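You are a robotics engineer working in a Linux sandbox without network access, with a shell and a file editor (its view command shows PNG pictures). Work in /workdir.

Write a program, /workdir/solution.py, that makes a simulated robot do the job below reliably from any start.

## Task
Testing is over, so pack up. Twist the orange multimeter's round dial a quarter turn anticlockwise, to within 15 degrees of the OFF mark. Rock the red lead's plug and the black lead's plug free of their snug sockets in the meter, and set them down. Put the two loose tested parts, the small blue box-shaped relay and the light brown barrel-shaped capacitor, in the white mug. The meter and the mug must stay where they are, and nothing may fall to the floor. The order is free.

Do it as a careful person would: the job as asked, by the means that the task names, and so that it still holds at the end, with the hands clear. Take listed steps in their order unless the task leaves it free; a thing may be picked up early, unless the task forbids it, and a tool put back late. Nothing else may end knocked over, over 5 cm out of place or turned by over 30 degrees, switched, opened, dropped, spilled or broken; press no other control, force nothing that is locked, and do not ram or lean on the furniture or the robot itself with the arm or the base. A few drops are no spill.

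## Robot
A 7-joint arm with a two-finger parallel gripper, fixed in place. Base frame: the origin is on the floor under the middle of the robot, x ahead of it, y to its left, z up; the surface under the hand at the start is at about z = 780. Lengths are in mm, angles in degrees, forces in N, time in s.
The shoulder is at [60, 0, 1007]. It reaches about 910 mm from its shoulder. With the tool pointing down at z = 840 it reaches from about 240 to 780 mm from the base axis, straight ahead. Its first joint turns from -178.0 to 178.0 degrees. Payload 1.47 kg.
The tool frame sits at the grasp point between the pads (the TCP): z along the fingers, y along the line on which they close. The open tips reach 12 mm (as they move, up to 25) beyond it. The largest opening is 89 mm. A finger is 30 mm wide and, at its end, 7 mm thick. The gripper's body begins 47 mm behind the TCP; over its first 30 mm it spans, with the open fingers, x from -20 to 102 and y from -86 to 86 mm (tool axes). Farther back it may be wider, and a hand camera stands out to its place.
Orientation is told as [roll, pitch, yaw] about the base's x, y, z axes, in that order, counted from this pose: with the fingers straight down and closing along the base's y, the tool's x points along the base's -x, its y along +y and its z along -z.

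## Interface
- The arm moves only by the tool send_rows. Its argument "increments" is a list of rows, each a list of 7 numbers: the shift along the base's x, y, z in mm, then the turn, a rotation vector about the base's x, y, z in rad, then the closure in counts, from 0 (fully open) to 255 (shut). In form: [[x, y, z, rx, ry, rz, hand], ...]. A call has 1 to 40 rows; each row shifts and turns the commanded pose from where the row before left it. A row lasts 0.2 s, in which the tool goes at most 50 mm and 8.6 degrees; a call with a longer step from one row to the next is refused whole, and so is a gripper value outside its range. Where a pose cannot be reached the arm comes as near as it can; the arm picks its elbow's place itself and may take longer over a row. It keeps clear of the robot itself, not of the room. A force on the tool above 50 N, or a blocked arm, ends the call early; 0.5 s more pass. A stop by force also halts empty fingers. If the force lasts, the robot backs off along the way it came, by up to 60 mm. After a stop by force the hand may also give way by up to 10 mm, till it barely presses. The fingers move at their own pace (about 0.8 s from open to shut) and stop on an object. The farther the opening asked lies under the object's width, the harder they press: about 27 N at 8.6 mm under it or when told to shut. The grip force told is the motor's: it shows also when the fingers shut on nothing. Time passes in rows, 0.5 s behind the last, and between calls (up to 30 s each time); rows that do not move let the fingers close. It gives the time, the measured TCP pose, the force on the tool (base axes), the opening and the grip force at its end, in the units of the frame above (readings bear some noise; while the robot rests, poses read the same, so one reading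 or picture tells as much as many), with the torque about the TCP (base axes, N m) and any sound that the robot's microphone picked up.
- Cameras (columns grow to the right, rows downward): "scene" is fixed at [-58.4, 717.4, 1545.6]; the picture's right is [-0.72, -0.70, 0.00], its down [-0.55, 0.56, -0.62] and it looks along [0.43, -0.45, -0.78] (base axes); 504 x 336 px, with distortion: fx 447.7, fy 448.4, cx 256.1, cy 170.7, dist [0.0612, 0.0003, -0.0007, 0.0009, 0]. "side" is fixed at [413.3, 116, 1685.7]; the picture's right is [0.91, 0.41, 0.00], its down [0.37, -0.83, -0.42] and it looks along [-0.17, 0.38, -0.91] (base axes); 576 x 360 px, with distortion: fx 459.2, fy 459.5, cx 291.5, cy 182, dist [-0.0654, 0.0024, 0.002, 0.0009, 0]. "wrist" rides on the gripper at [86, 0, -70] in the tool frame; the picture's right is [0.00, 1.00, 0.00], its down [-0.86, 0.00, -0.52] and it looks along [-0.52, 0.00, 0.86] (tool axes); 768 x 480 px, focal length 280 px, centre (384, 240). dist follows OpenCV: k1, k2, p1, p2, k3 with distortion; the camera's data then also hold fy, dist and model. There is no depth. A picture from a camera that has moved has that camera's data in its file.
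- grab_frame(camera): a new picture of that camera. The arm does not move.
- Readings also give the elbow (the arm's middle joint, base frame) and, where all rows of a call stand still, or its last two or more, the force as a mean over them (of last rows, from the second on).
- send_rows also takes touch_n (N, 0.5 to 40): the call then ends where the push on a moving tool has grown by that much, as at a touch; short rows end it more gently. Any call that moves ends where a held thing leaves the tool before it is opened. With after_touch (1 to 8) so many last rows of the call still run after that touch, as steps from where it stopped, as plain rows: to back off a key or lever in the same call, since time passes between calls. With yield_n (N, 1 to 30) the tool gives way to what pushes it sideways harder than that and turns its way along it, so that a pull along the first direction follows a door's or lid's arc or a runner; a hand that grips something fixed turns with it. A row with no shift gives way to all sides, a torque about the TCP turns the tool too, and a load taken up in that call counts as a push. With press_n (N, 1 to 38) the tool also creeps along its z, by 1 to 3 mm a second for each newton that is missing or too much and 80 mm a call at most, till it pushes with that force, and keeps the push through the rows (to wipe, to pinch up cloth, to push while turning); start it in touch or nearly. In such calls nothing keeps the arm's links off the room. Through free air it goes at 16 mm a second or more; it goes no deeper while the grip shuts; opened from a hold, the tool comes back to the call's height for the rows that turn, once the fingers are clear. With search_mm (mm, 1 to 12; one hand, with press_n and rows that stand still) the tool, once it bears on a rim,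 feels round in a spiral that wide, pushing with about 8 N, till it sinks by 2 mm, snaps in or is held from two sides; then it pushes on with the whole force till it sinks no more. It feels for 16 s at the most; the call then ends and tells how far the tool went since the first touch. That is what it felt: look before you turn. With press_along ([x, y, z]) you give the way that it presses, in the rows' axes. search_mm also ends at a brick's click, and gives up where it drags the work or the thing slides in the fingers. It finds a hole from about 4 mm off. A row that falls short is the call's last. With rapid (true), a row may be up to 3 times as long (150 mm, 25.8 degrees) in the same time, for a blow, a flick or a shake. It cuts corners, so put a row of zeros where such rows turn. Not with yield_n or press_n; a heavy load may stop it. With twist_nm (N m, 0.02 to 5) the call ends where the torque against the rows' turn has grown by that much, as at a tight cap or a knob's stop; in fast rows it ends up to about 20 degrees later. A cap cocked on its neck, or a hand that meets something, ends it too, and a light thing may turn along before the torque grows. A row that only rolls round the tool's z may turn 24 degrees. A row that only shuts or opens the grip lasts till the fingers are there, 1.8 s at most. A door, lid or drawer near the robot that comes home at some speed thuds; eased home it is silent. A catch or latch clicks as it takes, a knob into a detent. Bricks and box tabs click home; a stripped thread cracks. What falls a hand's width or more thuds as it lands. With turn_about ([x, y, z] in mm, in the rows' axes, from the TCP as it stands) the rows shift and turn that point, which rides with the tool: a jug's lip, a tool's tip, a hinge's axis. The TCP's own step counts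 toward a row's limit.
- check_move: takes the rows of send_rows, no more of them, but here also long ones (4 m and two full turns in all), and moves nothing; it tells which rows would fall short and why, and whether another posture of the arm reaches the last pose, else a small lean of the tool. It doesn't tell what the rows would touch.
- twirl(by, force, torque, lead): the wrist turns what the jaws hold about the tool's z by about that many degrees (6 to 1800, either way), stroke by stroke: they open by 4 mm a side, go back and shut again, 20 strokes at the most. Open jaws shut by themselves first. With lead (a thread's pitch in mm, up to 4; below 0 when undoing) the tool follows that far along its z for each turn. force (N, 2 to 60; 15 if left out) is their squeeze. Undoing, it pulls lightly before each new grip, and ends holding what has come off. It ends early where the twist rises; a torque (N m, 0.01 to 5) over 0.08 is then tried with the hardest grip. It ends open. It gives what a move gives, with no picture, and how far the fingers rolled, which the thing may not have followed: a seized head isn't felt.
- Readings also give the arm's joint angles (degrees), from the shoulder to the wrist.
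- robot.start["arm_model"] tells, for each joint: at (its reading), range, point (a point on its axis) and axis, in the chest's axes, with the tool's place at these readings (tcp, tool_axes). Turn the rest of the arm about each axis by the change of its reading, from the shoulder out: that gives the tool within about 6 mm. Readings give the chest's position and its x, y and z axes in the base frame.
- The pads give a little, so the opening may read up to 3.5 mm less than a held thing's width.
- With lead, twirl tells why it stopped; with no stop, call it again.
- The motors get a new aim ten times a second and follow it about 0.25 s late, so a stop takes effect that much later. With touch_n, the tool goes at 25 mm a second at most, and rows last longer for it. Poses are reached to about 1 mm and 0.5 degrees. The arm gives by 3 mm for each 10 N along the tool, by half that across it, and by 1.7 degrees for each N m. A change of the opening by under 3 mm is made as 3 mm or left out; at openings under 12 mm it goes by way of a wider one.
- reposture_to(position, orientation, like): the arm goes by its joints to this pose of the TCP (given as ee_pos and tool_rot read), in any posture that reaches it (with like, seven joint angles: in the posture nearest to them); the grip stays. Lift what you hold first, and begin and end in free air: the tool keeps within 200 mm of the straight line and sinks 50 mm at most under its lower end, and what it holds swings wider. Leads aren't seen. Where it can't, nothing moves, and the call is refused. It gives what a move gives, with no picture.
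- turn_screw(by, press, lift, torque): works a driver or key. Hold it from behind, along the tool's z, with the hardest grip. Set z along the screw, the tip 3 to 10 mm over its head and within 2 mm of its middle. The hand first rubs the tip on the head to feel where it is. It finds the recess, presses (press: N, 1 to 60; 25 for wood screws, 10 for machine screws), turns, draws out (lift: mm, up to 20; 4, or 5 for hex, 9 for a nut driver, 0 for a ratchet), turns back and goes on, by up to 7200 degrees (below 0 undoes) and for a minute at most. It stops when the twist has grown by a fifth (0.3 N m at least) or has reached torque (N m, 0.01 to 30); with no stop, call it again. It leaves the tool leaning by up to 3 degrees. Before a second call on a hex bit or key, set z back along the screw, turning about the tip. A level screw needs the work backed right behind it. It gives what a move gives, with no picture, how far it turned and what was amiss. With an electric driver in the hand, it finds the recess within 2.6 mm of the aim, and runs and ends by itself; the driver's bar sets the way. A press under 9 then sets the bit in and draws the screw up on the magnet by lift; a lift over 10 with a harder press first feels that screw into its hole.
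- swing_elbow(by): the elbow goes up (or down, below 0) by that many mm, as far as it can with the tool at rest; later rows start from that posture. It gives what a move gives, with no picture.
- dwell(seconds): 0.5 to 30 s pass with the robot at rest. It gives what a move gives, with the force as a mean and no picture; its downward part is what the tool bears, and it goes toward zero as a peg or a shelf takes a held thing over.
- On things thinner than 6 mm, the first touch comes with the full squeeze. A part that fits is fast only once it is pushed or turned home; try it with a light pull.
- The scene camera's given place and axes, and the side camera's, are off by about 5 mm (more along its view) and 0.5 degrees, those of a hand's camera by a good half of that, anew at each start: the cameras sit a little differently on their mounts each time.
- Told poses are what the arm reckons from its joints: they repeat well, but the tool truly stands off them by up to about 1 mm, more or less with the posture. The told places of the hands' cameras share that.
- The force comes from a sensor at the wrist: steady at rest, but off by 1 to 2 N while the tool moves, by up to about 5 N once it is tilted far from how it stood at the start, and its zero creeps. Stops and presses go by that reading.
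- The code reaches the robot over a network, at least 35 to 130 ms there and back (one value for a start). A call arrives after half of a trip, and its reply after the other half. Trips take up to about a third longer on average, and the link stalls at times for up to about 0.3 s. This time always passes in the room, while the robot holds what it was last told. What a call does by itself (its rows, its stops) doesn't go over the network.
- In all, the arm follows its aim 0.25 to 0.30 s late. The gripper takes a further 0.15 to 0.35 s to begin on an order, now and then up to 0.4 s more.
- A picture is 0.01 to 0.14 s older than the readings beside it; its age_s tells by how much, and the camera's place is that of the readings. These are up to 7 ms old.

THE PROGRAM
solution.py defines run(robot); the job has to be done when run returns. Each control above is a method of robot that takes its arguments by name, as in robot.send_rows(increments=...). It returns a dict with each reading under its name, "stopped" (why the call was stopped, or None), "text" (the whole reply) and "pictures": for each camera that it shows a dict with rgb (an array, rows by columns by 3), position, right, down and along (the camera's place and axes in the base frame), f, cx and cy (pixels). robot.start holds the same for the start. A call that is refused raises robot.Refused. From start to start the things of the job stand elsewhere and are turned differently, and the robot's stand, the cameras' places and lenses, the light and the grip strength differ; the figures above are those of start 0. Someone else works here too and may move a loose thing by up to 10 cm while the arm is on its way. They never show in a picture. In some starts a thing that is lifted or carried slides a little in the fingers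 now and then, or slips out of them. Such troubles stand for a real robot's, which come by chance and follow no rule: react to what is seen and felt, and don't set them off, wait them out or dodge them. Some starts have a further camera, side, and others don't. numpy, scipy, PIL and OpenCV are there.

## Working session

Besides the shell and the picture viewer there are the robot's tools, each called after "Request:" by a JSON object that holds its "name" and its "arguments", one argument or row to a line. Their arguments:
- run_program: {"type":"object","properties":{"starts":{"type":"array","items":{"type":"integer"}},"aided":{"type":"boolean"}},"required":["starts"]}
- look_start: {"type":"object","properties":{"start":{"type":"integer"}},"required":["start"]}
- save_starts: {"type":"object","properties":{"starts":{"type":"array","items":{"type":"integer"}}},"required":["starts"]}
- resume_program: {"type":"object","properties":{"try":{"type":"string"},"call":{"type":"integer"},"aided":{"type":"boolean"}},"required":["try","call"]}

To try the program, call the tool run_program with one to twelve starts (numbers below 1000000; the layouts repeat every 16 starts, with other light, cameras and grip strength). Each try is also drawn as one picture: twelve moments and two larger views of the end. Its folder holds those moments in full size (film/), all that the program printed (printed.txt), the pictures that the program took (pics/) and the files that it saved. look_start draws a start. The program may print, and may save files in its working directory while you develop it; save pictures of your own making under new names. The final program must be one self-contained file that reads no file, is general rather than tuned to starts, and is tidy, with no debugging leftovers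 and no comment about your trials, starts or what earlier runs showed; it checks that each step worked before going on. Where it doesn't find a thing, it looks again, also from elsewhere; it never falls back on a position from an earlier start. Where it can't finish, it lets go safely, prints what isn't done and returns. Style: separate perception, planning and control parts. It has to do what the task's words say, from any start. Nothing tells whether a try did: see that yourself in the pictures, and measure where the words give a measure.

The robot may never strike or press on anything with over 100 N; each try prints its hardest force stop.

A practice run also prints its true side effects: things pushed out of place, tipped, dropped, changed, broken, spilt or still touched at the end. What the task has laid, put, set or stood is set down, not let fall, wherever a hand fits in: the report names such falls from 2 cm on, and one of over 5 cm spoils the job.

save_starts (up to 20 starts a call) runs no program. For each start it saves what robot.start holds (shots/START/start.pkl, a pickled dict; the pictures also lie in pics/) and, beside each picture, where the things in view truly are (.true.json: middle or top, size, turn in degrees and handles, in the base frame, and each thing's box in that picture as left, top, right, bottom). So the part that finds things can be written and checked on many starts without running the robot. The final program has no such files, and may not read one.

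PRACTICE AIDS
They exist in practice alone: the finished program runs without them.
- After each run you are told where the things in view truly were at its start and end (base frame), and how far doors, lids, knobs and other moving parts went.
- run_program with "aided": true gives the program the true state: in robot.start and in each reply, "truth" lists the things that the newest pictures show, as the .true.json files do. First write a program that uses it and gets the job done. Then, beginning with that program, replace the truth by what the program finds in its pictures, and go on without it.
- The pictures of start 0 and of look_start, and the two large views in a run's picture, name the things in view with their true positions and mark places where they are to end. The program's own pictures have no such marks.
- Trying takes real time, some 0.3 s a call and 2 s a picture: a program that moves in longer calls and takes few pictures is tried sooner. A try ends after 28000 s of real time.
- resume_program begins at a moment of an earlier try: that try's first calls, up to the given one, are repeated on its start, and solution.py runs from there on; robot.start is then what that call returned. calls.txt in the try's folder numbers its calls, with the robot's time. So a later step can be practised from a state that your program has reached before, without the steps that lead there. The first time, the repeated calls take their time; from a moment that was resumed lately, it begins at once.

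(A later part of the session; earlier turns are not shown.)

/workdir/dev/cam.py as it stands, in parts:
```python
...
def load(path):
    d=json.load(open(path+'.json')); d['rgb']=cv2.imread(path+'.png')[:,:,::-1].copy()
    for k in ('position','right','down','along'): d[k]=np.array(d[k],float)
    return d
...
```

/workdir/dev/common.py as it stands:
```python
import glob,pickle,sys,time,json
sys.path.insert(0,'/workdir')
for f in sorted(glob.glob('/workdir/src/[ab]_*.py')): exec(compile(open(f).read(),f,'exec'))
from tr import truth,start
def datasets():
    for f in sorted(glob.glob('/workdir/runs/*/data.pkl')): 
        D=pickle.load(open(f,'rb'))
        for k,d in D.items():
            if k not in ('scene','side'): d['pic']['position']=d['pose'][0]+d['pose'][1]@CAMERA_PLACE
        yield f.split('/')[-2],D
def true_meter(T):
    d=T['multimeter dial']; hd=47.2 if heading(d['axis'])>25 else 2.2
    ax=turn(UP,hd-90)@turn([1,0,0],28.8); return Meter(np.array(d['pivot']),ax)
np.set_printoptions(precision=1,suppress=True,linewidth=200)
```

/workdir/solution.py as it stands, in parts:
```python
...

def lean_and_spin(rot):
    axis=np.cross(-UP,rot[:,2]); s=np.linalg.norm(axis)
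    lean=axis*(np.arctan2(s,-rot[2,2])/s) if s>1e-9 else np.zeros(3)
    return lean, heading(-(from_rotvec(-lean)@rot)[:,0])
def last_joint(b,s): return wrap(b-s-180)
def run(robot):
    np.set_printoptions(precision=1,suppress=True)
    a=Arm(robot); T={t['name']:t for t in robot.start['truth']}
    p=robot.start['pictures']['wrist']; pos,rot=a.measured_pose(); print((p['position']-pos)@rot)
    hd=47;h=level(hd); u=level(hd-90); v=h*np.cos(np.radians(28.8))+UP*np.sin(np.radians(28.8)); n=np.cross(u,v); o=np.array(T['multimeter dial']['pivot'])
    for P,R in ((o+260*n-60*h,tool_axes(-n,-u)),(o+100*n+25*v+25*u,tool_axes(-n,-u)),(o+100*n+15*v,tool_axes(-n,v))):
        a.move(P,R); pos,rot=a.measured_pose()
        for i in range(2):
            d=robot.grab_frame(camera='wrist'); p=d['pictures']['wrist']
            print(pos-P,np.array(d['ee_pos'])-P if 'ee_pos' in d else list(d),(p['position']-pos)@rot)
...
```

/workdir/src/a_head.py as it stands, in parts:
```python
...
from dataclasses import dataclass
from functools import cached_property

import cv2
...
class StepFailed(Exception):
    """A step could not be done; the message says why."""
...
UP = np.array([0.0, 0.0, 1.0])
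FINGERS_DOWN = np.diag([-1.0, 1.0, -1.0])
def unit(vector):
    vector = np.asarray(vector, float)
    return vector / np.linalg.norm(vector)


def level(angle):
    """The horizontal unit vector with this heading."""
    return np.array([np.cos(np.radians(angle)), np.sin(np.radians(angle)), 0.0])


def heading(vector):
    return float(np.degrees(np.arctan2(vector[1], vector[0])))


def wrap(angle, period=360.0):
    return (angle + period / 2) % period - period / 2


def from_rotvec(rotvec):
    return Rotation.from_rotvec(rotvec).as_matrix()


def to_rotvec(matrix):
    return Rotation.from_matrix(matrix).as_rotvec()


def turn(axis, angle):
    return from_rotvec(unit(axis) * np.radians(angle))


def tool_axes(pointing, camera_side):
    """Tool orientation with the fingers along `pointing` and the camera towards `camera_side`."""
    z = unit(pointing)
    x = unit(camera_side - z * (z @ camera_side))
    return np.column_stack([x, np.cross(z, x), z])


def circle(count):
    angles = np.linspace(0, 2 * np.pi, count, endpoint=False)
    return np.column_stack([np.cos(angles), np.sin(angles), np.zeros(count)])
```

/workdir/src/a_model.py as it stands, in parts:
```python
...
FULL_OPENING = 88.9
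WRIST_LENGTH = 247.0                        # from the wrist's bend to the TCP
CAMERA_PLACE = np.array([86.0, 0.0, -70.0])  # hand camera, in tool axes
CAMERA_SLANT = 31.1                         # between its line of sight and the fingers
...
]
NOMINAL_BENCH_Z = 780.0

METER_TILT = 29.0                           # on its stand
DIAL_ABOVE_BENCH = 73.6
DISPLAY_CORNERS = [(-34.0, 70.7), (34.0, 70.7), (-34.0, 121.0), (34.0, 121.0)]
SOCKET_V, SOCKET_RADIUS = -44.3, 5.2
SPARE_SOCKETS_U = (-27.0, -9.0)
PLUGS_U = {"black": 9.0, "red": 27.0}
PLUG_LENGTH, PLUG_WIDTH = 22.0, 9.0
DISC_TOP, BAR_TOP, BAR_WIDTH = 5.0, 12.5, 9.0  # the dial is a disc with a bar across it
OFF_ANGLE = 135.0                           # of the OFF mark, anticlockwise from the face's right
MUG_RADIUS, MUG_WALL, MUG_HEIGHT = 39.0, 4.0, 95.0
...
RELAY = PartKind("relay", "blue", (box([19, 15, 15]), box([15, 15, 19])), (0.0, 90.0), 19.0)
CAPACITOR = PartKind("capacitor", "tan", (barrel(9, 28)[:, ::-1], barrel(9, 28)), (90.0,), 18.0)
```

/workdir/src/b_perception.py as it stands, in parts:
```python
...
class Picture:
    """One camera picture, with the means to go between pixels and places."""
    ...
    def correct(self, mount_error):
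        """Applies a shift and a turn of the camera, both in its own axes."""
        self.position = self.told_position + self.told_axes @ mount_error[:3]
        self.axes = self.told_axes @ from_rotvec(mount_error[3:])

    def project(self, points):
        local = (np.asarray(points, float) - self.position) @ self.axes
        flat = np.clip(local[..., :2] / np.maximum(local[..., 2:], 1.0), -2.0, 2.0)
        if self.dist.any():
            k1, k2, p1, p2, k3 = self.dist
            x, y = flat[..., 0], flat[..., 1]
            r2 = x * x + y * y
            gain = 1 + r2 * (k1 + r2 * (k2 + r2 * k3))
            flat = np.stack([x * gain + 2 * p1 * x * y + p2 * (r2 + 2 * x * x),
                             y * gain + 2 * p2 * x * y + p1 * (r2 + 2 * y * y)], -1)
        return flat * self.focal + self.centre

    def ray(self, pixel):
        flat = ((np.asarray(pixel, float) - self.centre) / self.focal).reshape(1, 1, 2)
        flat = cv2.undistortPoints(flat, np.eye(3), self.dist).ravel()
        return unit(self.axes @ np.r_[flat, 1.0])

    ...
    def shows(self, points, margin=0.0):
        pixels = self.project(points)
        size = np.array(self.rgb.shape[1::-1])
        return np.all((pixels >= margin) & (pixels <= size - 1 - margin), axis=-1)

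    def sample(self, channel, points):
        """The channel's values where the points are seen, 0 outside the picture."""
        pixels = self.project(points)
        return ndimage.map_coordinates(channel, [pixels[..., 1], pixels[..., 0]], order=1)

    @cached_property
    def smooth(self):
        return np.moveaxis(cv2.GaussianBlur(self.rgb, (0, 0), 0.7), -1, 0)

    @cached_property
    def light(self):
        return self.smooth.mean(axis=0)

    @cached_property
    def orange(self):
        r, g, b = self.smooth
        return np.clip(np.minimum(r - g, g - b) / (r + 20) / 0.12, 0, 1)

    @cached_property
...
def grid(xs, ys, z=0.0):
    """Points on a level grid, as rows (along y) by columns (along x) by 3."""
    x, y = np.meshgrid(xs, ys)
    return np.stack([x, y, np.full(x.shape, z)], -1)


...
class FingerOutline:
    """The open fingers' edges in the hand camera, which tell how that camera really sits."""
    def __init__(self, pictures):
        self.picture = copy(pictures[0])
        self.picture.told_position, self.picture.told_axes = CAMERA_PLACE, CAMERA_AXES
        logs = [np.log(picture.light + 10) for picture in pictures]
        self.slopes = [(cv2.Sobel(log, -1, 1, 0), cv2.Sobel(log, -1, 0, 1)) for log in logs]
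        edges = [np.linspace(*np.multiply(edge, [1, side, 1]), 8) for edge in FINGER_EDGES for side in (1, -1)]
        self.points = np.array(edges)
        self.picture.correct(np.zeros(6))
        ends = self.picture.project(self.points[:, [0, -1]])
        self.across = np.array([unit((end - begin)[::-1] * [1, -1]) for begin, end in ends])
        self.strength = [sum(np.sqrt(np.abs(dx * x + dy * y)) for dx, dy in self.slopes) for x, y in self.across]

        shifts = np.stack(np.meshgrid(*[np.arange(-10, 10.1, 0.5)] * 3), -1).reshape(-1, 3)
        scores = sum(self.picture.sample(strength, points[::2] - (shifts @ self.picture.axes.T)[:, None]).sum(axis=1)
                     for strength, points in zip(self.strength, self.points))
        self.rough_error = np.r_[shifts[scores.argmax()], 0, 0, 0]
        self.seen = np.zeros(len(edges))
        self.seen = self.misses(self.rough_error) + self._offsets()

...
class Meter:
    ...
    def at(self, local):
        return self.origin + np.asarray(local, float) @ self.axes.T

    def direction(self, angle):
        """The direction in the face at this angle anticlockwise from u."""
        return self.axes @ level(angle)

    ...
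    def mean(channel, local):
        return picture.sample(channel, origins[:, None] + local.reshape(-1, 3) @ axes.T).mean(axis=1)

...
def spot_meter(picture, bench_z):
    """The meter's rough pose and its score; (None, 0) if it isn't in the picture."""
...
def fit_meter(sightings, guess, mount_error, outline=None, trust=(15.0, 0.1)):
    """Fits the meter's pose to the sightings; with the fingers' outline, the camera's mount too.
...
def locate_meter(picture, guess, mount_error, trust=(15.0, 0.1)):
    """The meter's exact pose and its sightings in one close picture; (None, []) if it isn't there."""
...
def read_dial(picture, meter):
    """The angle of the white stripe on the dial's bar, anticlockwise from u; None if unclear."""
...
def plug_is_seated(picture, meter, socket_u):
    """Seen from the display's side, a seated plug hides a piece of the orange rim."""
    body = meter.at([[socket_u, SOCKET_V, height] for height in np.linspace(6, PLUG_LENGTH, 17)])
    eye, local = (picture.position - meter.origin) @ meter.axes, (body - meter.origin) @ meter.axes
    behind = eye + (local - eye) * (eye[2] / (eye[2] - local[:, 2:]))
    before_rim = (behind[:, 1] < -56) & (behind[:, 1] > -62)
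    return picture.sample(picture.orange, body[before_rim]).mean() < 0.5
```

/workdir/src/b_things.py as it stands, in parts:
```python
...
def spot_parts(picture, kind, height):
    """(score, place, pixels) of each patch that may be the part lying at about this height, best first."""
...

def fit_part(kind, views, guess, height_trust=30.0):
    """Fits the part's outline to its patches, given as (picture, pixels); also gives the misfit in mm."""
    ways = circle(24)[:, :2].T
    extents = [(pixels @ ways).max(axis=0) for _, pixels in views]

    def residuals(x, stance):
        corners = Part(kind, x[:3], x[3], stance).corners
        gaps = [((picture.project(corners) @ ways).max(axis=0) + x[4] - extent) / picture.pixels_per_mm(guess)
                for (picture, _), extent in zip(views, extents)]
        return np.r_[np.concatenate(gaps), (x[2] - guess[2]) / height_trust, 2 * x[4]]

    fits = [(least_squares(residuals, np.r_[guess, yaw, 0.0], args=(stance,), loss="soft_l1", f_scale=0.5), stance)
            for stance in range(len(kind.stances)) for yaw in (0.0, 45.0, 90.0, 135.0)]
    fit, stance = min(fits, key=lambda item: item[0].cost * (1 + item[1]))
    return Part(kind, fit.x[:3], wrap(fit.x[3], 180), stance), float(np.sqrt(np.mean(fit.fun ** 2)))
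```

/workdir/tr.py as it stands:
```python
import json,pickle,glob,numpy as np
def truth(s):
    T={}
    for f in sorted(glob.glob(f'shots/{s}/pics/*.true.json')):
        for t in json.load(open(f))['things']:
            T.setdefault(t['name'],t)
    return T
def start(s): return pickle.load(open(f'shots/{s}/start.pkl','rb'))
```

```bash
cd /workdir && cat >> src/b_things.py <<'EOF'


# ======================================================================================
# Perception: the mug and the wall beside it
# ======================================================================================

def _mug_score(picture, feet):
    """How well a light mug, darker inside and on dark ground, fits at each foot point; up to 1."""
    towards = (picture.position - feet) * [1, 1, 0]
    towards /= np.linalg.norm(towards, axis=1, keepdims=True) + 1e-6
    frames = np.stack([towards, np.cross(UP, towards), np.broadcast_to(UP, towards.shape)], axis=1)

    def light(radius, height, angles):
        local = np.array([radius * level(angle) + height * UP for angle in angles])
        return picture.sample(picture.log_light, feet[:, None] + local @ frames)

    def lighter(first, second, full):
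        return np.clip((first - second) / full, -1, 1).mean(axis=1)

    front, all_round = np.arange(-60, 61, 20), np.arange(0, 360, 30)
    body = np.array([light(MUG_RADIUS, height, front) for height in (12, 35, 58, 80)])
    hollow = light(0.6 * MUG_RADIUS, MUG_HEIGHT, all_round)
    stands_out = lighter(body[0], light(MUG_RADIUS + 12, 0, front), 0.8)
    is_hollow = lighter(body.mean(axis=(0, 2))[:, None], hollow, 0.4)
    has_rim = lighter(light(MUG_RADIUS - MUG_WALL / 2, MUG_HEIGHT, all_round), hollow, 0.3)
    blotchy = np.abs(np.diff(body, axis=0)).mean(axis=(0, 2)) + np.abs(np.diff(body, axis=2)).mean(axis=(0, 2))
    in_view = picture.shows(feet + MUG_HEIGHT * UP, 15) & picture.shows(feet, 15)
    return ((stands_out + is_hollow + has_rim) / 3 - blotchy) * in_view


def spot_mug(picture, near, reach):
    """The middle of the mug's foot, searched for round a place on the bench, and its score."""
    for span, step in ((reach, 8), (10, 2)):
        feet = near + grid(*[np.arange(-span, span + 1, step)] * 2).reshape(-1, 3)
        scores = _mug_score(picture, feet)
        near = feet[scores.argmax()]
    return near, float(scores.max())
EOF
python - <<'EOF'
p='/workdir/src/b_perception.py'; s=open(p).read()
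s=s.replace('''    @cached_property
    def orange''','''    @cached_property
    def log_light(self):
        return np.log(self.light + 10)

    @cached_property
    def orange''')
s=s.replace('''        logs = [np.log(picture.light + 10) for picture in pictures]
        self.slopes = [(cv2.Sobel(log, -1, 1, 0), cv2.Sobel(log, -1, 0, 1)) for log in logs]
''','''        slopes = [(cv2.Sobel(p.log_light, -1, 1, 0), cv2.Sobel(p.log_light, -1, 0, 1)) for p in pictures]
''').replace("in self.slopes)","in slopes)")
open(p,'w').write(s)
EOF
cat > dev/t_mug.py <<'EOF'
exec(open('dev/common.py').read())
ME=pickle.load(open('dev/me.pkl','rb'))
items=[(f'shot{s}',k,Picture(p),truth(s)) for s in range(16) for k,p in start(s)['pictures'].items()]
items+=[(name,k,Picture(d['pic'],ME[name][0] if k not in('scene','side') else None),D['r1']['truth']) for name,D in datasets() for k,d in D.items()]
st={}; t=time.time()
for name,k,p,T in items:
    if 'mug' not in T or k in ('m2','m3','c1','r0'): continue
    c=np.array(T['mug']['centre'])-19*level(T['mug']['yaw']); c[2]=780; m=true_meter(T); a=st.setdefault(k,[[],[],[]])
    f,sc=spot_mug(p,np.r_[m.origin[:2],780],450); e=np.linalg.norm(f-c)
    if e<25: a[0].append(round(sc,2)); a[2].append(round(e))
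    else: a[1].append((round(sc,2),bool(p.shows(c+95*UP,15)&p.shows(c,15))))
print((time.time()-t)/len(items))
for k,a in st.items(): print(k,len(a[0]),sorted(a[0])[:5],sorted(a[2])[-3:],'FALSE',len(a[1]),sorted(a[1])[::-1][:5])
EOF
python dev/t_mug.py
```

```text
0.07479212158604671
scene 24 [0.62, 0.66, 0.66, 0.67, 0.67] [17, 17, 22] FALSE 4 [(0.62, True), (0.5, True), (0.5, True), (0.48, True)]
wrist 15 [0.71, 0.71, 0.71, 0.72, 0.72] [8, 10, 10] FALSE 1 [(0.54, True)]
side 24 [0.66, 0.68, 0.69, 0.7, 0.7] [10, 13, 13] FALSE 4 [(0.61, True), (0.51, True), (0.5, True), (0.49, True)]
m0 12 [0.78, 0.8, 0.8, 0.81, 0.81] [4, 4, 4] FALSE 0 []
m1 0 [] [] FALSE 12 [(0.58, False), (0.5, False), (0.5, False), (0.49, False), (0.49, False)]
m4 0 [] [] FALSE 12 [(0.31, False), (0.29, False), (0.24, False), (0.23, False), (0.23, False)]
s0 0 [] [] FALSE 12 [(0.43, True), (0.42, True), (0.42, True), (0.42, True), (0.42, True)]
g0 12 [0.72, 0.72, 0.74, 0.75, 0.76] [3, 3, 3] FALSE 0 []
g1 12 [0.66, 0.67, 0.69, 0.69, 0.72] [2, 3, 3] FALSE 0 []
g2 12 [0.75, 0.77, 0.78, 0.79, 0.81] [4, 4, 4] FALSE 0 []
c0 0 [] [] FALSE 12 [(0.39, False), (0.36, False), (0.36, False), (0.36, False), (0.35, False)]
r1 0 [] [] FALSE 12 [(0.33, False), (0.29, False), (0.29, False), (0.27, False), (0.18, False)]
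```

```bash
cd /workdir && cat >> src/b_things.py <<'EOF'


def locate_mug(picture, guess):
    """The exact middle of the mug's foot, from its rim in a close picture; None if it isn't there."""
    ways, radii = circle(48), MUG_RADIUS - MUG_WALL / 2 + np.array([-3.5, 0.0, 3.5])

    def ridge(feet):
        points = (feet + MUG_HEIGHT * UP)[:, None, None] + radii[:, None, None] * ways
        inside, rim, outside = np.moveaxis(picture.sample(picture.log_light, points), 1, 0)
        return np.clip(rim - inside, -0.15, 0.15) + np.clip(rim - outside, -0.15, 0.15)

    for span, step in ((16, 1.0), (1.5, 0.25)):
        feet = guess + grid(*[np.arange(-span, span + step / 2, step)] * 2).reshape(-1, 3)
        scores = ridge(feet).mean(axis=1) / 0.3
        guess = feet[scores.argmax()]
    return guess, scores.max()


def find_wall(picture, foot):
    """(score, direction, distance) of a light wall that rises from the dark bench near the mug."""
    best = (0.0, None, None)
    along = np.r_[np.arange(-200, -49, 10), np.arange(50, 201, 10)]
    distances = np.arange(45.0, 150.0, 3.0)
    for angle in np.arange(0, 360, 3):
        outward = level(angle)
        lines = foot + grid(along, distances)[..., [1, 0, 2]] @ turn(UP, angle).T
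        wall = np.minimum(*(picture.sample(picture.log_light, lines + height * UP) for height in (20, 70)))
        ground = picture.sample(picture.log_light, lines - 8 * outward)
        scores = (np.clip(wall - ground, 0, 1) * picture.shows(lines - 8 * outward, 2)).mean(axis=1)
        if scores.max() > best[0] and (picture.position - foot) @ outward < distances[scores.argmax()]:
            best = (float(scores.max()), outward, float(distances[scores.argmax()]))
    return best
EOF
cat > dev/t_mug2.py <<'EOF'
exec(open('dev/common.py').read())
ME=pickle.load(open('dev/me.pkl','rb'))
for name,D in datasets():
    T=D['r1']['truth']; c=np.array(T['mug']['centre'])-19*level(T['mug']['yaw']); c[2]=ME[name][1][2]-73.6; out=[]
    for k in ('m0','g0','g1','g2'):
        p=Picture(D[k]['pic'],ME[name][0]); f,sc=locate_mug(p,c+[6,-7,0]); f2,sc2=locate_mug(p,c+[-45,-27,0]); out.append(f'{(f-c)[:2]} {sc:.2f}/{sc2:.2f}')
    for k in ('scene','m0','s0','g0','g2'):
        p=Picture(D[k]['pic'],ME[name][0] if k!='scene' else None); sc,d,ds=find_wall(p,c); out.append(f'{sc:.2f} {heading(d)-T["mug"]["yaw"]+90:.0f} {ds:.0f}')
    print(name[4:],round(c[2],1),' | '.join(out))
EOF
python dev/t_mug2.py
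```

```text
start12 779.5 [1.5 0.5] 0.26/0.08 | [ 1.5 -1. ] 0.38/0.17 | [-0.8  1.2] 0.52/0.17 | [-0.5  1. ] 1.00/0.23 | 0.71 -3 72 | 0.64 -6 63 | 0.25 -90 63 | 0.40 -3 66 | 0.79 0 75
start2 780.0 [ 2.2 -2.8] 0.27/0.11 | [ 3.  -0.8] 0.37/0.17 | [1.8 0.2] 0.45/0.17 | [0. 1.] 0.99/0.21 | 0.61 24 114 | 0.63 -3 66 | 0.28 -90 63 | 0.39 3 66 | 0.78 0 75
start3 779.7 [-2.8 -1. ] 0.31/0.07 | [-0.8  1.8] 0.40/0.13 | [-0.5  2.2] 0.51/0.15 | [-0.2  1.5] 1.00/0.26 | 0.63 -3 45 | 0.65 -0 54 | 0.27 -90 63 | 0.40 -3 63 | 0.78 -6 63
start19 780.1 [4.2 0.2] 0.28/0.05 | [0.  0.2] 0.35/0.12 | [2.  0.2] 0.47/0.16 | [0.8 1. ] 1.00/0.25 | 0.75 -3 63 | 0.66 -3 63 | 0.26 -90 60 | 0.38 -3 63 | 0.78 -0 78
start0 779.9 [0.8 0.5] 0.33/0.06 | [-4.8  0. ] 0.39/0.15 | [0.2 0.8] 0.45/0.17 | [-0.5  1.5] 1.00/0.28 | 0.63 -3 45 | 0.64 -3 63 | 0.26 -90 63 | 0.38 -3 66 | 0.78 -6 63
start1 779.6 [ 0.2 -0.5] 0.32/0.08 | [-5.2  0.2] 0.41/0.15 | [0.5 1.2] 0.47/0.22 | [-0.2  1. ] 0.97/0.29 | 0.71 -3 69 | 0.65 -3 63 | 0.47 -63 48 | 0.38 -3 63 | 0.79 0 75
start10 780.8 [ 0.2 -0.2] 0.35/0.06 | [-4.2  1.2] 0.37/0.19 | [1.  2.5] 0.44/0.19 | [0.2 2.2] 0.99/0.24 | 0.69 -3 75 | 0.64 -3 63 | 0.24 -90 60 | 0.38 -3 63 | 0.78 0 75
start15 779.7 [ 1.2 -2.8] 0.29/0.08 | [2.8 0. ] 0.36/0.17 | [1.8 0.8] 0.45/0.14 | [-0.5  1.2] 1.00/0.20 | 0.63 0 93 | 0.64 -3 63 | 0.26 -90 63 | 0.38 -3 66 | 0.79 0 75
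start4 780.1 [-2.2 -2. ] 0.29/0.06 | [1.5 0.2] 0.36/0.14 | [-1.   2.2] 0.50/0.18 | [-1.5  2.5] 1.00/0.27 | 0.58 9 57 | 0.62 -3 60 | 0.26 -90 60 | 0.41 18 90 | 0.79 0 75
start6 779.1 [ 2.2 -2. ] 0.31/0.10 | [1.5 0.8] 0.37/0.18 | [0.8 1.5] 0.45/0.16 | [-1.   1.8] 1.00/0.21 | 0.59 -6 45 | 0.63 -3 63 | 0.27 -90 60 | 0.40 -3 66 | 0.78 0 75
start7 780.9 [2.2 1.2] 0.31/0.08 | [0.8 0. ] 0.36/0.17 | [1.  1.2] 0.49/0.17 | [0.  0.2] 1.00/0.23 | 0.55 93 144 | 0.63 -3 63 | 0.48 -63 51 | 0.38 -3 63 | 0.78 -6 63
start9 779.7 [3.  1.2] 0.33/0.09 | [-4.8  0.5] 0.38/0.16 | [0.2 2. ] 0.49/0.18 | [-0.2  1.5] 1.00/0.20 | 0.60 -3 63 | 0.65 -3 66 | 0.28 -93 69 | 0.39 -3 63 | 0.78 0 75
```

```bash
cd /workdir && python - <<'EOF'
p='/workdir/src/b_things.py'; s=open(p).read()
s=s.replace('''    return guess, scores.max()
''','''    return guess if scores.max() > 0.65 else None
''')
a=s.index('def find_wall')
s=s[:a]+'''def find_wall(picture, foot):
    """The score and the direction of a light wall that rises from the dark bench near the mug."""
    along = np.r_[np.arange(-200, -49, 10), np.arange(50, 201, 10)]
    distances = np.arange(45.0, 150.0, 3.0)
    best = (0.0, None, None)
    for angle in np.arange(0, 360, 3):
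        outward = level(angle)
        lines = foot + grid(along, distances)[..., [1, 0, 2]] @ turn(UP, angle).T
        wall = np.minimum(*(picture.sample(picture.log_light, lines + height * UP) for height in (20, 70)))
        ground = picture.sample(picture.log_light, lines - 8 * outward)
        scores = (np.clip(wall - ground, 0, 1) * picture.shows(lines - 8 * outward, 2)).mean(axis=1)
        if scores.max() > best[0] and (picture.position - foot) @ outward < distances[scores.argmax()]:
            best = (float(scores.max()), outward, foot + distances[scores.argmax()] * outward)
    return best


def seen_in_mug(picture, foot, kind):
    """Whether the part's colour shows on the mug's floor."""
    floor = grid(*[np.arange(-30, 31.0)] * 2, 14.0).reshape(-1, 3)
    floor = floor[np.linalg.norm(floor[:, :2], axis=1) < MUG_RADIUS - 2 * MUG_WALL]
    return np.sum(picture.sample(getattr(picture, kind.colour), foot + floor) > 0.8) > 40
'''
s=s.replace('''def fit_part(''','''def cross_sightings(pictures, kind, bench_z):
    """Places near the bench where the rays to likely patches in two pictures meet, best first."""
    rays = [(picture.position, unit(place - picture.position), score)
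            for picture in pictures for score, place, _ in spot_parts(picture, kind, bench_z + 15)]
    found = []
    for (eye1, ray1, score1), (eye2, ray2, score2) in combinations(rays, 2):
        if np.linalg.norm(eye1 - eye2) < 40:
            continue
        far1, far2 = np.linalg.lstsq(np.column_stack([ray1, -ray2]), eye2 - eye1, rcond=None)[0]
        point1, point2 = eye1 + far1 * ray1, eye2 + far2 * ray2
        place, gap = (point1 + point2) / 2, np.linalg.norm(point1 - point2)
        if gap < 8 and -8 < place[2] - bench_z < 50:
            found.append((score1 * score2 - gap / 40, place))
    places = []
    for _, place in sorted(found, key=lambda item: -item[0]):
        if all(np.linalg.norm(place - other) > 25 for other in places):
            places.append(place)
    return places


def patch_near(picture, kind, place, reach):
    """The likely patch nearest to the place as (its place, its pixels); None if none is within reach."""
    near = [(spot, pixels) for _, spot, pixels in spot_parts(picture, kind, place[2])
            if np.linalg.norm(spot - place) < reach]
    return min(near, key=lambda item: np.linalg.norm(item[0] - place), default=None)


def light_things_round(picture, part):
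    """Places round the part that are much lighter than its ground, in a picture from straight above."""
    places = part.middle + grid(*[np.arange(-50, 51, 2.0)] * 2, 12.0).reshape(-1, 3)
    away = np.linalg.norm((places - part.middle)[:, :2], axis=1)
    light = picture.sample(picture.log_light, places)
    ground = np.median(light[(away > 15) & (away < 22)])
    return places[(away > 17) & (light > ground + 1.0)]


def fit_part(''')
open(p,'w').write(s)
p='/workdir/src/a_head.py'; s=open(p).read()
s=s.replace("from functools import cached_property\n","from functools import cached_property, partial\nfrom itertools import combinations, product\n")
s=s.replace('''def circle(count)''','''def lean_and_spin(rot):
    """A tool orientation as a spin about the vertical followed by a lean (a rotation vector)."""
    axis = np.cross(-UP, rot[:, 2])
    sine = np.linalg.norm(axis)
    lean = axis * (np.arctan2(sine, -rot[2, 2]) / sine) if sine > 1e-9 else np.zeros(3)
    return lean, heading(-(from_rotvec(-lean) @ rot)[:, 0])


def last_joint(bearing, spin):
    """Roughly the wrist's last joint angle for a tool at this bearing from the arm's base."""
    return wrap(bearing - spin - 180)


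def circle(count)''')
s=s.replace('''def heading(vector)''','''def flat(vector):
    return np.asarray(vector, float) * [1, 1, 0]


def heading(vector)''')
open(p,'w').write(s)
p='/workdir/src/b_perception.py'; s=open(p).read()
s=s.replace("flat = np.clip(local","plane = np.clip(local").replace("x, y = flat[..., 0], flat[..., 1]","x, y = plane[..., 0], plane[..., 1]").replace("flat = np.stack([x * gain","plane = np.stack([x * gain").replace("                             y * gain","                              y * gain").replace("return flat * self.focal","return plane * self.focal").replace("flat = ((np.asarray(pixel","plane = ((np.asarray(pixel").replace("flat = cv2.undistortPoints(flat","plane = cv2.undistortPoints(plane").replace("np.r_[flat, 1.0]","np.r_[plane, 1.0]")
open(p,'w').write(s)
p='/workdir/src/a_model.py'; s=open(p).read()
s=s.replace('''NOMINAL_BENCH_Z''','''TIP_REACH = 25.0                            # of the nearly shut fingers, beyond the TCP
FINGER_WIDTH, FINGER_THICKNESS = 30.0, 8.0
HAND_POINTS = np.array([*product((-20, 40, 110), (-86, 0, 86), (-47, -90)),
                        *product((-15, 15), (-45, 45), (-36,)),
                        *product((-15, 15), (-24, 24), (TIP_REACH,))], float)
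NOMINAL_BENCH_Z''').replace('''DIAL_ABOVE_BENCH = 73.6
''','''DIAL_ABOVE_BENCH = 73.6
METER_CORNERS = np.array([[-50.0, -66.0, -130.0], [50.0, 146.0, 12.0]])  # with all that is under it
''')
open(p,'w').write(s)
EOF
cat > src/c_planning.py <<'EOF'


# ======================================================================================
# Planning
# ======================================================================================

@dataclass
class Site:
    """What is known of the bench, and where the hand may go on it."""
    base: np.ndarray
    meter: Meter = None
    mug: np.ndarray = None          # the middle of its foot
    wall_side: np.ndarray = None    # level direction from the mug to the wall
    wall_point: np.ndarray = None

    @property
    def bench_z(self):
        return self.meter.bench_z if self.meter else NOMINAL_BENCH_Z

    def at_height(self, place, height):
        return flat(place) + (self.bench_z + height) * UP

    def clearance(self, points):
        """The least gap between the points and the meter, the mug or the wall."""
        gaps = [np.inf]
        if self.meter:
            local = (points - self.meter.origin) @ self.meter.axes
            gaps.append(np.maximum(METER_CORNERS[0] - local, local - METER_CORNERS[1]).max(axis=1).min())
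        if self.mug is not None:
            beside = np.linalg.norm(flat(points - self.mug), axis=1) - MUG_RADIUS
            gaps.append(np.maximum(beside, points[:, 2] - self.mug[2] - MUG_HEIGHT).min())
        if self.wall_point is not None:
            gaps.append(((self.wall_point - points) @ self.wall_side).min())
        return min(gaps)

    def allows(self, pos, rot):
        """Whether the hand is clear at this pose, and the arm can take it."""
        wrist = np.linalg.norm(flat(pos - WRIST_LENGTH * rot[:, 2] - self.base))
        joint = last_joint(heading(pos - self.base), lean_and_spin(rot)[1])
        return 190 < wrist < 690 and abs(joint) < 165 and self.clearance(pos + HAND_POINTS @ rot.T) > 8


def looking(target, direction, distance, camera_side):
    """The tool pose at which the hand camera looks along the direction at the target."""
    sight = tool_axes(direction, camera_side)
    rot = turn(sight[:, 1], CAMERA_SLANT) @ sight
    return target - distance * sight[:, 2] - rot @ CAMERA_PLACE, rot


def sweep_views(site, bearing):
    """High views all round the arm, beginning at this bearing."""
    for offset in (0, -35, 35, -70, 70):
        outward = level(bearing + offset)
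        yield site.at_height(site.base + 380 * outward, 330), tool_axes(-UP, turn(UP, 110) @ outward)


# ---------------------------------------------------------------------------- the meter

def meter_overview(meter):
    return meter.origin + 260 * meter.n - 60 * meter.back, tool_axes(-meter.n, -meter.u)


def meter_check_view(meter):
    return meter.at([0, 15, 100]), tool_axes(-meter.n, meter.v)


def meter_close_views(meter):
    return [looking(meter.at([0, 35, 0]), -meter.n, 200, -meter.u),
            (meter.at([25, 25, 100]), tool_axes(-meter.n, -meter.u)),
            meter_check_view(meter),
            (meter.at([-15, 20, 110]), tool_axes(-meter.n, meter.u + meter.v))]


def dial_twist(meter, angle):
    """Poses from a grip on the dial's bar to just short of the stop at OFF."""
    pos = meter.at([0, 0, DISC_TOP + 3 + TIP_REACH])
    rot = tool_axes(-meter.n, meter.direction(angle))
    twist = wrap(OFF_ANGLE - 2 - angle)
    return [(pos, turn(meter.n, step) @ rot) for step in np.linspace(0, twist, int(abs(twist) / 4) + 2)]


def plug_approach(meter, socket_u):
    """Places that bring the fingers down beside the plug, and under its lead to the plug's sides."""
    grip = meter.at([socket_u - 6, SOCKET_V, 6.5 + TIP_REACH])
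    beside = grip - 24 * meter.u
    return [beside + 60 * meter.n, beside, grip], tool_axes(-meter.n, -meter.u)


def plug_rocking(meter, socket_u, pos, rot):
    """Poses that rock the held plug to and fro about the socket's mouth while easing it out."""
    mouth = meter.at([socket_u, SOCKET_V, 0])
    swings = np.outer([2.5, 3.5, 4.0, 4.0], [0.7, 1, 0.7, 0, -0.7, -1, -0.7, 0]).ravel()
    pulls = 7.0 * np.linspace(0, 1, len(swings)) ** 2
    return [(mouth + turn(meter.u, swing) @ (pos - mouth) + pull * meter.n, turn(meter.u, swing) @ rot)
            for swing, pull in zip(swings, pulls)]


def plug_rest(meter, colour, picture):
    """Bare bench in front of the meter: to the left for black and the right for red, so no leads cross."""
    wanted = flat(meter.origin + {"black": 0, "red": 58}[colour] * meter.u - 92 * meter.back) + meter.bench_z * UP
    spots = [wanted + across * meter.u - out * meter.back for across in (-15, 0, 15) for out in (0, 15, 30)]
    patch = np.vstack([radius * circle(16) for radius in (8, 16, 24)])
    return min(spots, key=lambda spot: np.linalg.norm(spot - wanted) / 60
               + picture.sample(picture.log_light, spot + patch).mean())


def plug_set_down(meter, spot):
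    """The pose at which the held plug's foot should meet the bench at the spot."""
    rot = tool_axes(turn(meter.u, 20) @ -UP, -meter.u)
    return spot + 1.5 * UP - rot @ [-6, 0, TIP_REACH + 6], rot


# ---------------------------------------------------------------------------- the parts

def survey_views(site, near):
    """Pairs of high views of the bench: round the place first, then farther to each side."""
    inward = unit(flat(site.base - near))
    across = np.cross(UP, inward)
    for ahead, aside in ((0, 0), (70, 130), (70, -130), (-120, 0)):
        pair = []
        for side in (-1, 1):
            target = site.at_height(near + ahead * inward + (aside + 60 * side) * across, 0)
            poses = [looking(target, -UP, 360, turn(UP, angle) @ -inward) for angle in (0, 45, -45, 90, -90)]
            pair += [pose for pose in poses if site.allows(*pose)][:1]
        yield pair


def part_views(site, place, rot):
    """A slanting view of the place and one from straight above, with the least spin from `rot`."""
    for angle in sorted(range(-180, 180, 20), key=abs):
        spun = tool_axes(-UP, turn(UP, angle) @ flat(rot[:, 0]))
        views = [(place + 85 * UP - back * spun[:, 0], spun) for back in (0, CAMERA_PLACE[0])]
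        if all(site.allows(*view) for view in views):
            return views
    return []


def part_grasps(site, part, obstacles, opening):
    """Grasps of the part from above, best first: those with room for the fingers lead."""
    reach = np.array([FINGER_WIDTH / 2, opening / 2 + FINGER_THICKNESS])
    tips = part.middle - (part.height / 2 - 4.0) * UP
    options = []
    for (rank, grip), side, shift in product(enumerate(part.kind.grips), (90, -90), (0, -4, 4, -8, 8)):
        rot = tool_axes(-UP, level(part.yaw + grip + side))
        pos = tips + TIP_REACH * UP + shift * rot[:, 0]
        if site.allows(pos, rot):
            gaps = np.linalg.norm(np.maximum(np.abs((obstacles - pos) @ rot[:, :2]) - reach, 0), axis=1)
            spin = 1 + rot[:, 0] @ site.wall_side
            options.append((max(12 - gaps.min(initial=12), 0) + 2 * rank + 0.25 * abs(shift) + 0.1 * spin, pos, rot))
    return [option[1:] for option in sorted(options, key=lambda option: option[0])]


def mug_view(site, foot):
    """Looking down into the mug, with all of the hand on the side away from the wall."""
    return looking(foot + MUG_HEIGHT * UP, -UP - 0.25 * site.wall_side, 150, site.wall_side)


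def mug_release(site):
    """As deep in the mug as the fingers' linkage goes, with the hand's wide side along the wall."""
    pos = site.mug + (MUG_HEIGHT - 21) * UP
    bearing = heading(pos - site.base)
    rots = [tool_axes(-UP, turn(UP, angle) @ -site.wall_side) for angle in (0, 10, -10, 20, -20)]
    return pos, min(rots, key=lambda rot: max(abs(last_joint(bearing, lean_and_spin(rot)[1])), 165))


def carry_route(site, pos, rot):
    """From a grasp to above the mug: low, in from the bench's edge, and up only beside the mug."""
    release, final = mug_release(site)
    lifted = site.at_height(pos, 68)
    inward = flat(site.meter.origin - pos)
    inward = lifted + unit(inward) * np.clip(np.linalg.norm(inward) - 200, 0, 80)
    beside = site.at_height(release - 80 * site.wall_side, 68)
    rise = (MUG_HEIGHT + 45 - 68) * UP
    route = [(lifted, rot), (inward, rot), (inward, final), (beside, final)]
    passed = np.linspace(inward, beside, 8)[:, None] + HAND_POINTS @ final.T
    if min(site.clearance(passed.reshape(-1, 3)), site.clearance(inward + 125 * circle(12) + 47 * UP)) < 8:
        route = [(lifted, rot), (lifted + 110 * UP, rot), (lifted + 110 * UP, final), (beside + 110 * UP, final)]
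    return route + [(beside + rise, final), (site.at_height(release, 68) + rise, final)]
EOF
cat > src/d_control.py <<'EOF'


# ======================================================================================
# Control
# ======================================================================================

class Arm:
    """Moves the tool between absolute poses, and keeps track of the commanded pose."""

    def __init__(self, robot):
        self.robot = robot
        self.reading = robot.start
        self.pos, self.rot = self.measured_pose()
        self.closure = self._closure(self.opening)
        self.base = np.array(robot.start["arm_model"]["point"][0]) + robot.start["chest position"]
        self.mount_error = np.zeros(6)

    @property
    def opening(self):
        return float(self.reading["opening"])

    def holds(self, width):
        return self.closure == 255 and 0.6 * width < self.opening < width + 9

    def measured_pose(self):
        turned = Rotation.from_euler("xyz", self.reading["tool_rot"], degrees=True).as_matrix()
        return np.array(self.reading["ee_pos"], float), turned @ FINGERS_DOWN

    def look(self, camera="wrist"):
        """A new picture; the hand camera's is placed by the tool, so that both agree."""
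        data = dict(self.robot.grab_frame(camera=camera)["pictures"][camera])
        if camera != "wrist":
            return Picture(data)
        pos, rot = self.measured_pose()
        data["position"] = pos + rot @ CAMERA_PLACE
        return Picture(data, self.mount_error)

    @staticmethod
    def _closure(opening):
        return int(round(np.clip(255 * (1 - opening / FULL_OPENING), 0, 255)))

    def _rows(self, poses):
        rows, pos, rot = [], self.pos, self.rot
        for next_pos, next_rot in poses:
            step = np.r_[next_pos - pos, to_rotvec(next_rot @ rot.T)]
            rows.append([float(value) for value in step] + [self.closure])
            pos, rot = next_pos, next_rot
        return rows

    def _path(self, pos, rot, step, step_turn=8.0):
        """Poses along a straight line, spinning the way round that the last joint allows."""
        lean0, spin0 = lean_and_spin(self.rot)
        lean1, spin1 = lean_and_spin(rot)
        bearing0, bearing1 = heading(self.pos - self.base), heading(pos - self.base)
        joint = self.reading["joint angles"][6]
        joint0 = joint + wrap(last_joint(bearing0, spin0) - joint)
        spin = wrap(spin1 - spin0)
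        if abs(joint0 + wrap(bearing1 - bearing0) - spin) > 180 and abs(spin) > 30:
            spin -= 360 * np.sign(spin)
        swing = np.hypot(spin, np.degrees(np.linalg.norm(lean1 - lean0)))
        count = int(max(np.linalg.norm(pos - self.pos) / step, 1.05 * swing / step_turn)) + 1
        return [(self.pos + (pos - self.pos) * s,
                 from_rotvec(lean0 + (lean1 - lean0) * s) @ turn(UP, spin0 + spin * s) @ FINGERS_DOWN)
                for s in np.arange(1, count + 1) / count]

    def follow(self, poses, **guards):
        """Runs through the poses; True if the last one was reached without a stop."""
        for first in range(0, len(poses), 40):
            part = poses[first:first + 40]
            self.reading = self.robot.send_rows(increments=self._rows(part), **guards)
            if self.reading["stopped"] or "out of reach" in self.reading["text"]:
                self.pos, self.rot = self.measured_pose()
                return False
            self.pos, self.rot = part[-1]
        return True

    def move(self, pos, rot=None, step=45.0, **guards):
        rot = self.rot if rot is None else rot
        return self.follow(self._path(np.asarray(pos, float), rot, step), **guards)

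    def feel_to(self, pos, force=4.0, step=4.0):
        """A slow move that ends at a touch; returns how far short of the place the tool is."""
        self.move(pos, step=step, touch_n=force)
        return float(np.linalg.norm(self.measured_pose()[0] - pos))

    def travel(self, pos, rot=None, opening=None):
        """A move through free air that ends with the elbow up."""
        if opening is not None:
            self.closure = self._closure(opening)
        for _ in range(3):
            self.pos, self.rot = self.measured_pose()
            arrived = self.move(pos, rot)
            if self.reading["stopped"]:
                raise StepFailed(f"the arm was stopped on its way ({self.reading['stopped']})")
            self._raise_elbow()
            if arrived and np.linalg.norm(self.measured_pose()[0] - pos) < 1.5:
                return
        if not arrived:
            raise StepFailed("a place is out of the arm's reach")

    def _raise_elbow(self):
        sideways = level(heading(self.pos - WRIST_LENGTH * self.rot[:, 2] - self.base) + 90)
        if abs((self.reading["elbow"] - self.base) @ sideways) > 70:
            self.reading = self.robot.swing_elbow(by=250)

    def back_off(self, distance):
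        """Draws the fingers straight back, slowly at first."""
        start, back = self.pos, -self.rot[:, 2]
        self.follow([(start + back * gone, self.rot) for gone in (2, 6, 12, *np.linspace(22, distance, 4))])

    def grip(self, opening):
        """Opens or shuts the fingers in place."""
        self.closure = self._closure(opening)
        self.follow([(self.pos, self.rot)])
EOF
cat > src/e_job.py <<'EOF'


# ======================================================================================
# The job
# ======================================================================================

class Job:
    """The steps of packing up. Each one looks, acts, checks the result, and tries again if need be."""

    def __init__(self, robot):
        self.arm = Arm(robot)
        self.site = Site(self.arm.base)
        self.fixed_cameras = [name for name in robot.start["pictures"] if name != "wrist"]
        self.overview = None        # the hand camera's wide picture of the meter and what is round it
        self.put_back = None        # while something is held: the pose at which to let it go

    def view(self, pos, rot):
        self.arm.travel(pos, rot, opening=FULL_OPENING)
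        return self.arm.look()

    def rise(self, height):
        """Goes straight up to this height over the bench, if the tool is below it."""
        if self.arm.pos[2] < self.site.bench_z + height - 5:
            self.arm.travel(self.site.at_height(self.arm.pos, height))

    def wide_pictures(self):
        """Pictures to search in: from where the cameras are, then from a sweep of the hand."""
        yield [self.arm.look(camera) for camera in (*self.fixed_cameras, "wrist")]
        self.rise(330)
        for pose in sweep_views(self.site, heading(self.arm.pos - self.site.base)):
            if self.site.allows(*pose):
                yield [self.view(*pose), *map(self.arm.look, self.fixed_cameras)]

    # ------------------------------------------------------------------------ the meter

    def find_meter(self):
        self.site.meter = None
        for pictures in self.wide_pictures():
            rough, _ = max((spot_meter(picture, NOMINAL_BENCH_Z) for picture in pictures), key=lambda hit: hit[1])
            if rough is None:
                continue
            self.rise(280)
            self.overview = self.view(*meter_overview(rough))
            rough, _ = spot_meter(self.overview, NOMINAL_BENCH_Z)
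            if rough is not None and self.measure_meter(rough):
                return
        raise StepFailed("the meter was not found")

    def measure_meter(self, meter):
        """Fits the meter's pose and the hand camera's mount to several close views."""
        pictures, sightings = [self.overview], []
        for index in range(4):
            pictures.append(self.view(*meter_close_views(meter)[index]))
            outline = FingerOutline(pictures)
            pictures[-1].correct(outline.rough_error)
            found, seen = locate_meter(pictures[-1], meter, outline.rough_error)
            meter, sightings = found or meter, sightings + seen
        if len(sightings) < 10:
            return False
        meter, mount_error, agreeing = fit_meter(sightings, meter, outline.rough_error, outline)
        if agreeing < 10:
            return False
        self.site.meter, self.arm.mount_error = meter, mount_error
        self.overview.correct(mount_error)
        return True

    def check_meter(self):
        """A close picture of the meter, and its pose as it stands now."""
        for _ in range(2):
            if self.site.meter is not None:
                picture = self.view(*meter_check_view(self.site.meter))
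                meter, _ = locate_meter(picture, self.site.meter, self.arm.mount_error, trust=(0.3, 0.002))
                if meter is not None:
                    self.site.meter = meter
                    return picture, meter
            self.find_meter()
        raise StepFailed("the meter can't be seen clearly")

    def switch_off(self):
        for tries_left in (3, 2, 1, 0):
            picture, meter = self.check_meter()
            angle = read_dial(picture, meter)
            if angle is None:
                angle = read_dial(self.view(*meter_close_views(meter)[0]), meter)
            if angle is None:
                raise StepFailed("the dial can't be read")
            log("dial", angle, meter.origin, self.arm.mount_error)
            if abs(wrap(angle - OFF_ANGLE)) < 8:
                return
            if tries_left:
                self.twist_dial(meter, angle)
        raise StepFailed("the dial doesn't stay at OFF")

    def twist_dial(self, meter, angle):
        (pos, rot), *twist = dial_twist(meter, angle)
        self.arm.travel(pos + 50 * meter.n, rot, opening=24)
        self.arm.travel(pos + 16 * meter.n)
        if self.arm.feel_to(pos) < 3:
            self.arm.grip(0)
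            log("dial grip", self.arm.reading)
            if self.arm.holds(BAR_WIDTH):
                self.arm.follow(twist, twist_nm=0.3)
                log("dial turned", self.arm.reading)
            self.arm.grip(20)
        self.arm.back_off(50)

    def unplug(self, colour):
        for tries_left in (3, 2, 1, 0):
            picture, meter = self.check_meter()
            log("plug", colour, meter.origin)
            if not plug_is_seated(picture, meter, PLUGS_U[colour]):
                return
            if tries_left and self.rock_plug_free(meter, PLUGS_U[colour]):
                self.set_plug_down(meter, colour)
        raise StepFailed("the plug is still in its socket")

    def rock_plug_free(self, meter, socket_u):
        """True if the plug is out and in the hand."""
        (above, beside, grip), rot = plug_approach(meter, socket_u)
        self.arm.travel(above, rot, opening=24)
        self.arm.travel(beside + 20 * meter.n)
        if self.arm.feel_to(beside) < 3 and self.arm.feel_to(grip) < 3:
            self.arm.grip(0)
            log("plug grip", self.arm.reading)
            if self.arm.holds(PLUG_WIDTH) and self.arm.follow(plug_rocking(meter, socket_u, self.arm.pos, self.arm.rot)):
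                log("plug rocked", self.arm.reading)
                self.arm.feel_to(grip + 26 * meter.n, force=8)
                log("plug out", self.arm.reading)
                if self.arm.holds(PLUG_WIDTH) and not self.arm.reading["stopped"]:
                    return True
        log("plug failed", self.arm.reading)
        self.arm.grip(24)
        self.arm.back_off(60)
        return False

    def set_plug_down(self, meter, colour):
        pos, rot = plug_set_down(meter, plug_rest(meter, colour, self.overview))
        self.put_back = pos, rot
        if self.arm.move(flat(pos) + self.arm.pos[2] * UP, step=15) and self.arm.move(pos + 14 * UP, rot, step=15):
            self.arm.feel_to(pos - 6 * UP, force=2.5, step=2)
        log("plug down", pos, self.arm.reading)
        self.arm.grip(20)
        self.put_back = None
        self.arm.back_off(110)

    # ------------------------------------------------------------------------ the mug

    def find_mug(self):
        self.site.mug = None
        near = self.site.at_height(self.site.meter.origin if self.site.meter else self.arm.pos, 0)
        for pictures in self.mug_pictures():
            (foot, score), picture = max(((spot_mug(p, near, 450), p) for p in pictures), key=lambda hit: hit[0][1])
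            if score < 0.62:
                continue
            wall_score, side, point = max((find_wall(p, foot) for p in pictures), key=lambda wall: wall[0])
            if wall_score < 0.5:
                side, point = unit(flat(foot - self.site.base)), None
            self.site.wall_side, self.site.wall_point = side, point
            self.rise(200)
            picture = self.view(*mug_view(self.site, foot))
            self.site.mug = locate_mug(picture, foot)
            log("mug", foot, score, wall_score, side, point, self.site.mug)
            if self.site.mug is not None:
                return picture
        raise StepFailed("the mug was not found")

    def mug_pictures(self):
        if self.site.meter:
            self.rise(200)
            yield [self.view(*meter_overview(self.site.meter))]
        yield from self.wide_pictures()

    def look_into_mug(self):
        if self.site.mug is not None:
            picture = self.view(*mug_view(self.site, self.site.mug))
            foot = locate_mug(picture, self.site.mug)
            if foot is not None:
                self.site.mug = foot
                return picture
        return self.find_mug()

    # ------------------------------------------------------------------------ the parts

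    def stow(self, kind):
        for tries_left in (4, 3, 2, 1, 0):
            picture = self.look_into_mug()
            if seen_in_mug(picture, self.site.mug, kind):
                return
            if tries_left and self.pick_up(kind):
                self.carry_to_mug(kind)
        raise StepFailed("it isn't in the mug")

    def find_part(self, kind):
        """The part, measured from close by, and the light things that stand round it."""
        middle = self.site.meter.origin if self.site.meter else self.site.mug
        near = middle + 220 * unit(flat(self.site.base - middle))
        pictures = []
        for views in survey_views(self.site, near):
            self.rise(200)
            pictures = pictures[-2:] + [self.view(*pose) for pose in views]
            places = cross_sightings(pictures, kind, self.site.bench_z)
            log("places", kind.name, places)
            for place in [place for place in places if self.site.clearance(place[None]) > 5][:3]:
                found = self.measure_part(kind, place)
                if found:
                    return found
        raise StepFailed("it was not found")

    def measure_part(self, kind, place):
        """Looks at the place from two sides; follows the part if it lies somewhat elsewhere."""
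        for _ in range(3):
            poses = part_views(self.site, place, self.arm.rot)
            if not poses:
                return None
            self.arm.travel(flat(poses[0][0]) + max(self.arm.pos[2], poses[0][0][2]) * UP, poses[0][1])
            pictures = [self.view(*pose) for pose in poses]
            patches = [patch_near(picture, kind, place, 130) for picture in pictures]
            if not any(patches):
                return None
            seen = [patch[0] for patch in patches if patch][-1]
            if all(patches) and np.linalg.norm(seen - place) < 25:
                part, misfit = fit_part(kind, [(p, patch[1]) for p, patch in zip(pictures, patches)], seen)
                log("part", part.middle, part.yaw, part.stance, misfit)
                if misfit < 2.2 and -4 < part.middle[2] - part.height / 2 - self.site.bench_z < 40:
                    part.middle[2] = max(part.middle[2], self.site.bench_z + part.height / 2)
                    return part, light_things_round(pictures[1], part)
            place = seen
        return None

    def pick_up(self, kind):
        """True if the part is in the hand."""
        part, obstacles = self.find_part(kind)
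        opening = kind.width + 10
        grasps = part_grasps(self.site, part, obstacles, opening)
        if not grasps:
            raise StepFailed("there is no room for the hand round it")
        for pos, rot in grasps[:3]:
            self.arm.travel(pos + 50 * UP, rot, opening=FULL_OPENING)
            if not self.still_lies(part):
                break
            self.arm.travel(pos + 30 * UP, opening=opening)
            short = self.arm.feel_to(pos, force=3)
            log("grasp", pos, heading(rot[:, 0]), short, self.arm.reading)
            if short < 4:
                self.arm.grip(0)
                log("gripped", self.arm.reading)
                if self.arm.holds(kind.width):
                    self.put_back = pos, rot
                    return True
                self.arm.grip(opening)
            self.arm.back_off(50)
        self.rise(200)
        return False

    def still_lies(self, part):
        picture = self.arm.look()
        patch = patch_near(picture, part.kind, part.middle, 15)
        if patch is None:
            return False
        now, _ = fit_part(part.kind, [(picture, patch[1])], part.middle, height_trust=0.05)
        log("now", now.middle, now.yaw)
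        return np.linalg.norm(now.middle - part.middle) < 3.5

    def carry_to_mug(self, kind):
        for pos, rot in carry_route(self.site, self.arm.pos, self.arm.rot):
            arrived = self.arm.move(pos, rot, step=25)
            if not self.arm.holds(kind.width):
                log("lost", self.arm.reading)
                self.put_back = None
                self.rise(200)
                return
            if not arrived:
                raise StepFailed("the way to the mug is blocked or out of reach")
        self.arm.look()
        release, _ = mug_release(self.site)
        self.arm.travel(release + 60 * UP)
        short = self.arm.feel_to(release, force=3, step=5)
        log("release", release, short, self.arm.reading)
        if short > 25:
            raise StepFailed("the fingers don't go into the mug")
        if self.arm.reading["stopped"]:
            self.arm.move(self.arm.pos + 4 * UP)
        self.arm.grip(self.arm.opening + 6)
        log("released", self.arm.reading)
        self.put_back = None
        self.arm.back_off(75)
        self.arm.travel(self.arm.pos - 110 * self.site.wall_side + 40 * UP)

    # ------------------------------------------------------------------------ ending

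    def let_go(self):
        """Sets down whatever is held, and draws the hand up clear of everything."""
        if self.put_back:
            (pos, rot), self.put_back = self.put_back, None
            self.arm.back_off(70)
            self.arm.move(flat(pos) + self.arm.pos[2] * UP, rot, step=25)
            self.arm.feel_to(pos, force=3)
        if self.arm.closure == 255:
            self.arm.grip(self.arm.opening + 10)
        if self.arm.pos[2] < self.site.bench_z + 150:
            self.arm.back_off(110)


def log(*items):
    def short(item):
        if isinstance(item, dict):
            return " ".join(f"{k}={item[k]}" for k in ("t", "ee_pos", "force", "wrist_torque", "opening", "stopped"))
        if isinstance(item, (list, np.ndarray, float, np.floating)):
            return np.round(item, 2).tolist()
        return item
    print(*map(short, items))


def run(robot):
    job = Job(robot)
    steps = {
        "turn the dial to OFF": job.switch_off,
        "unplug the black lead": partial(job.unplug, "black"),
        "unplug the red lead": partial(job.unplug, "red"),
        "put the relay in the mug": partial(job.stow, RELAY),
        "put the capacitor in the mug": partial(job.stow, CAPACITOR),
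    }
    for name, step in steps.items():
        try:
            step()
            print(f"Done: {name}.")
        except (StepFailed, robot.Refused) as reason:
            print(f"NOT done: {name}: {reason}.")
            job.let_go()
EOF
cat > build.sh <<'EOF'
cd /workdir; cat src/a_head.py src/a_model.py src/b_perception.py src/b_things.py src/c_planning.py src/d_control.py src/e_job.py > solution.py; python -c "import ast;ast.parse(open('solution.py').read())" && python -c "import solution" && wc -l solution.py
EOF
sh build.sh
```

```text
1271 solution.py
```

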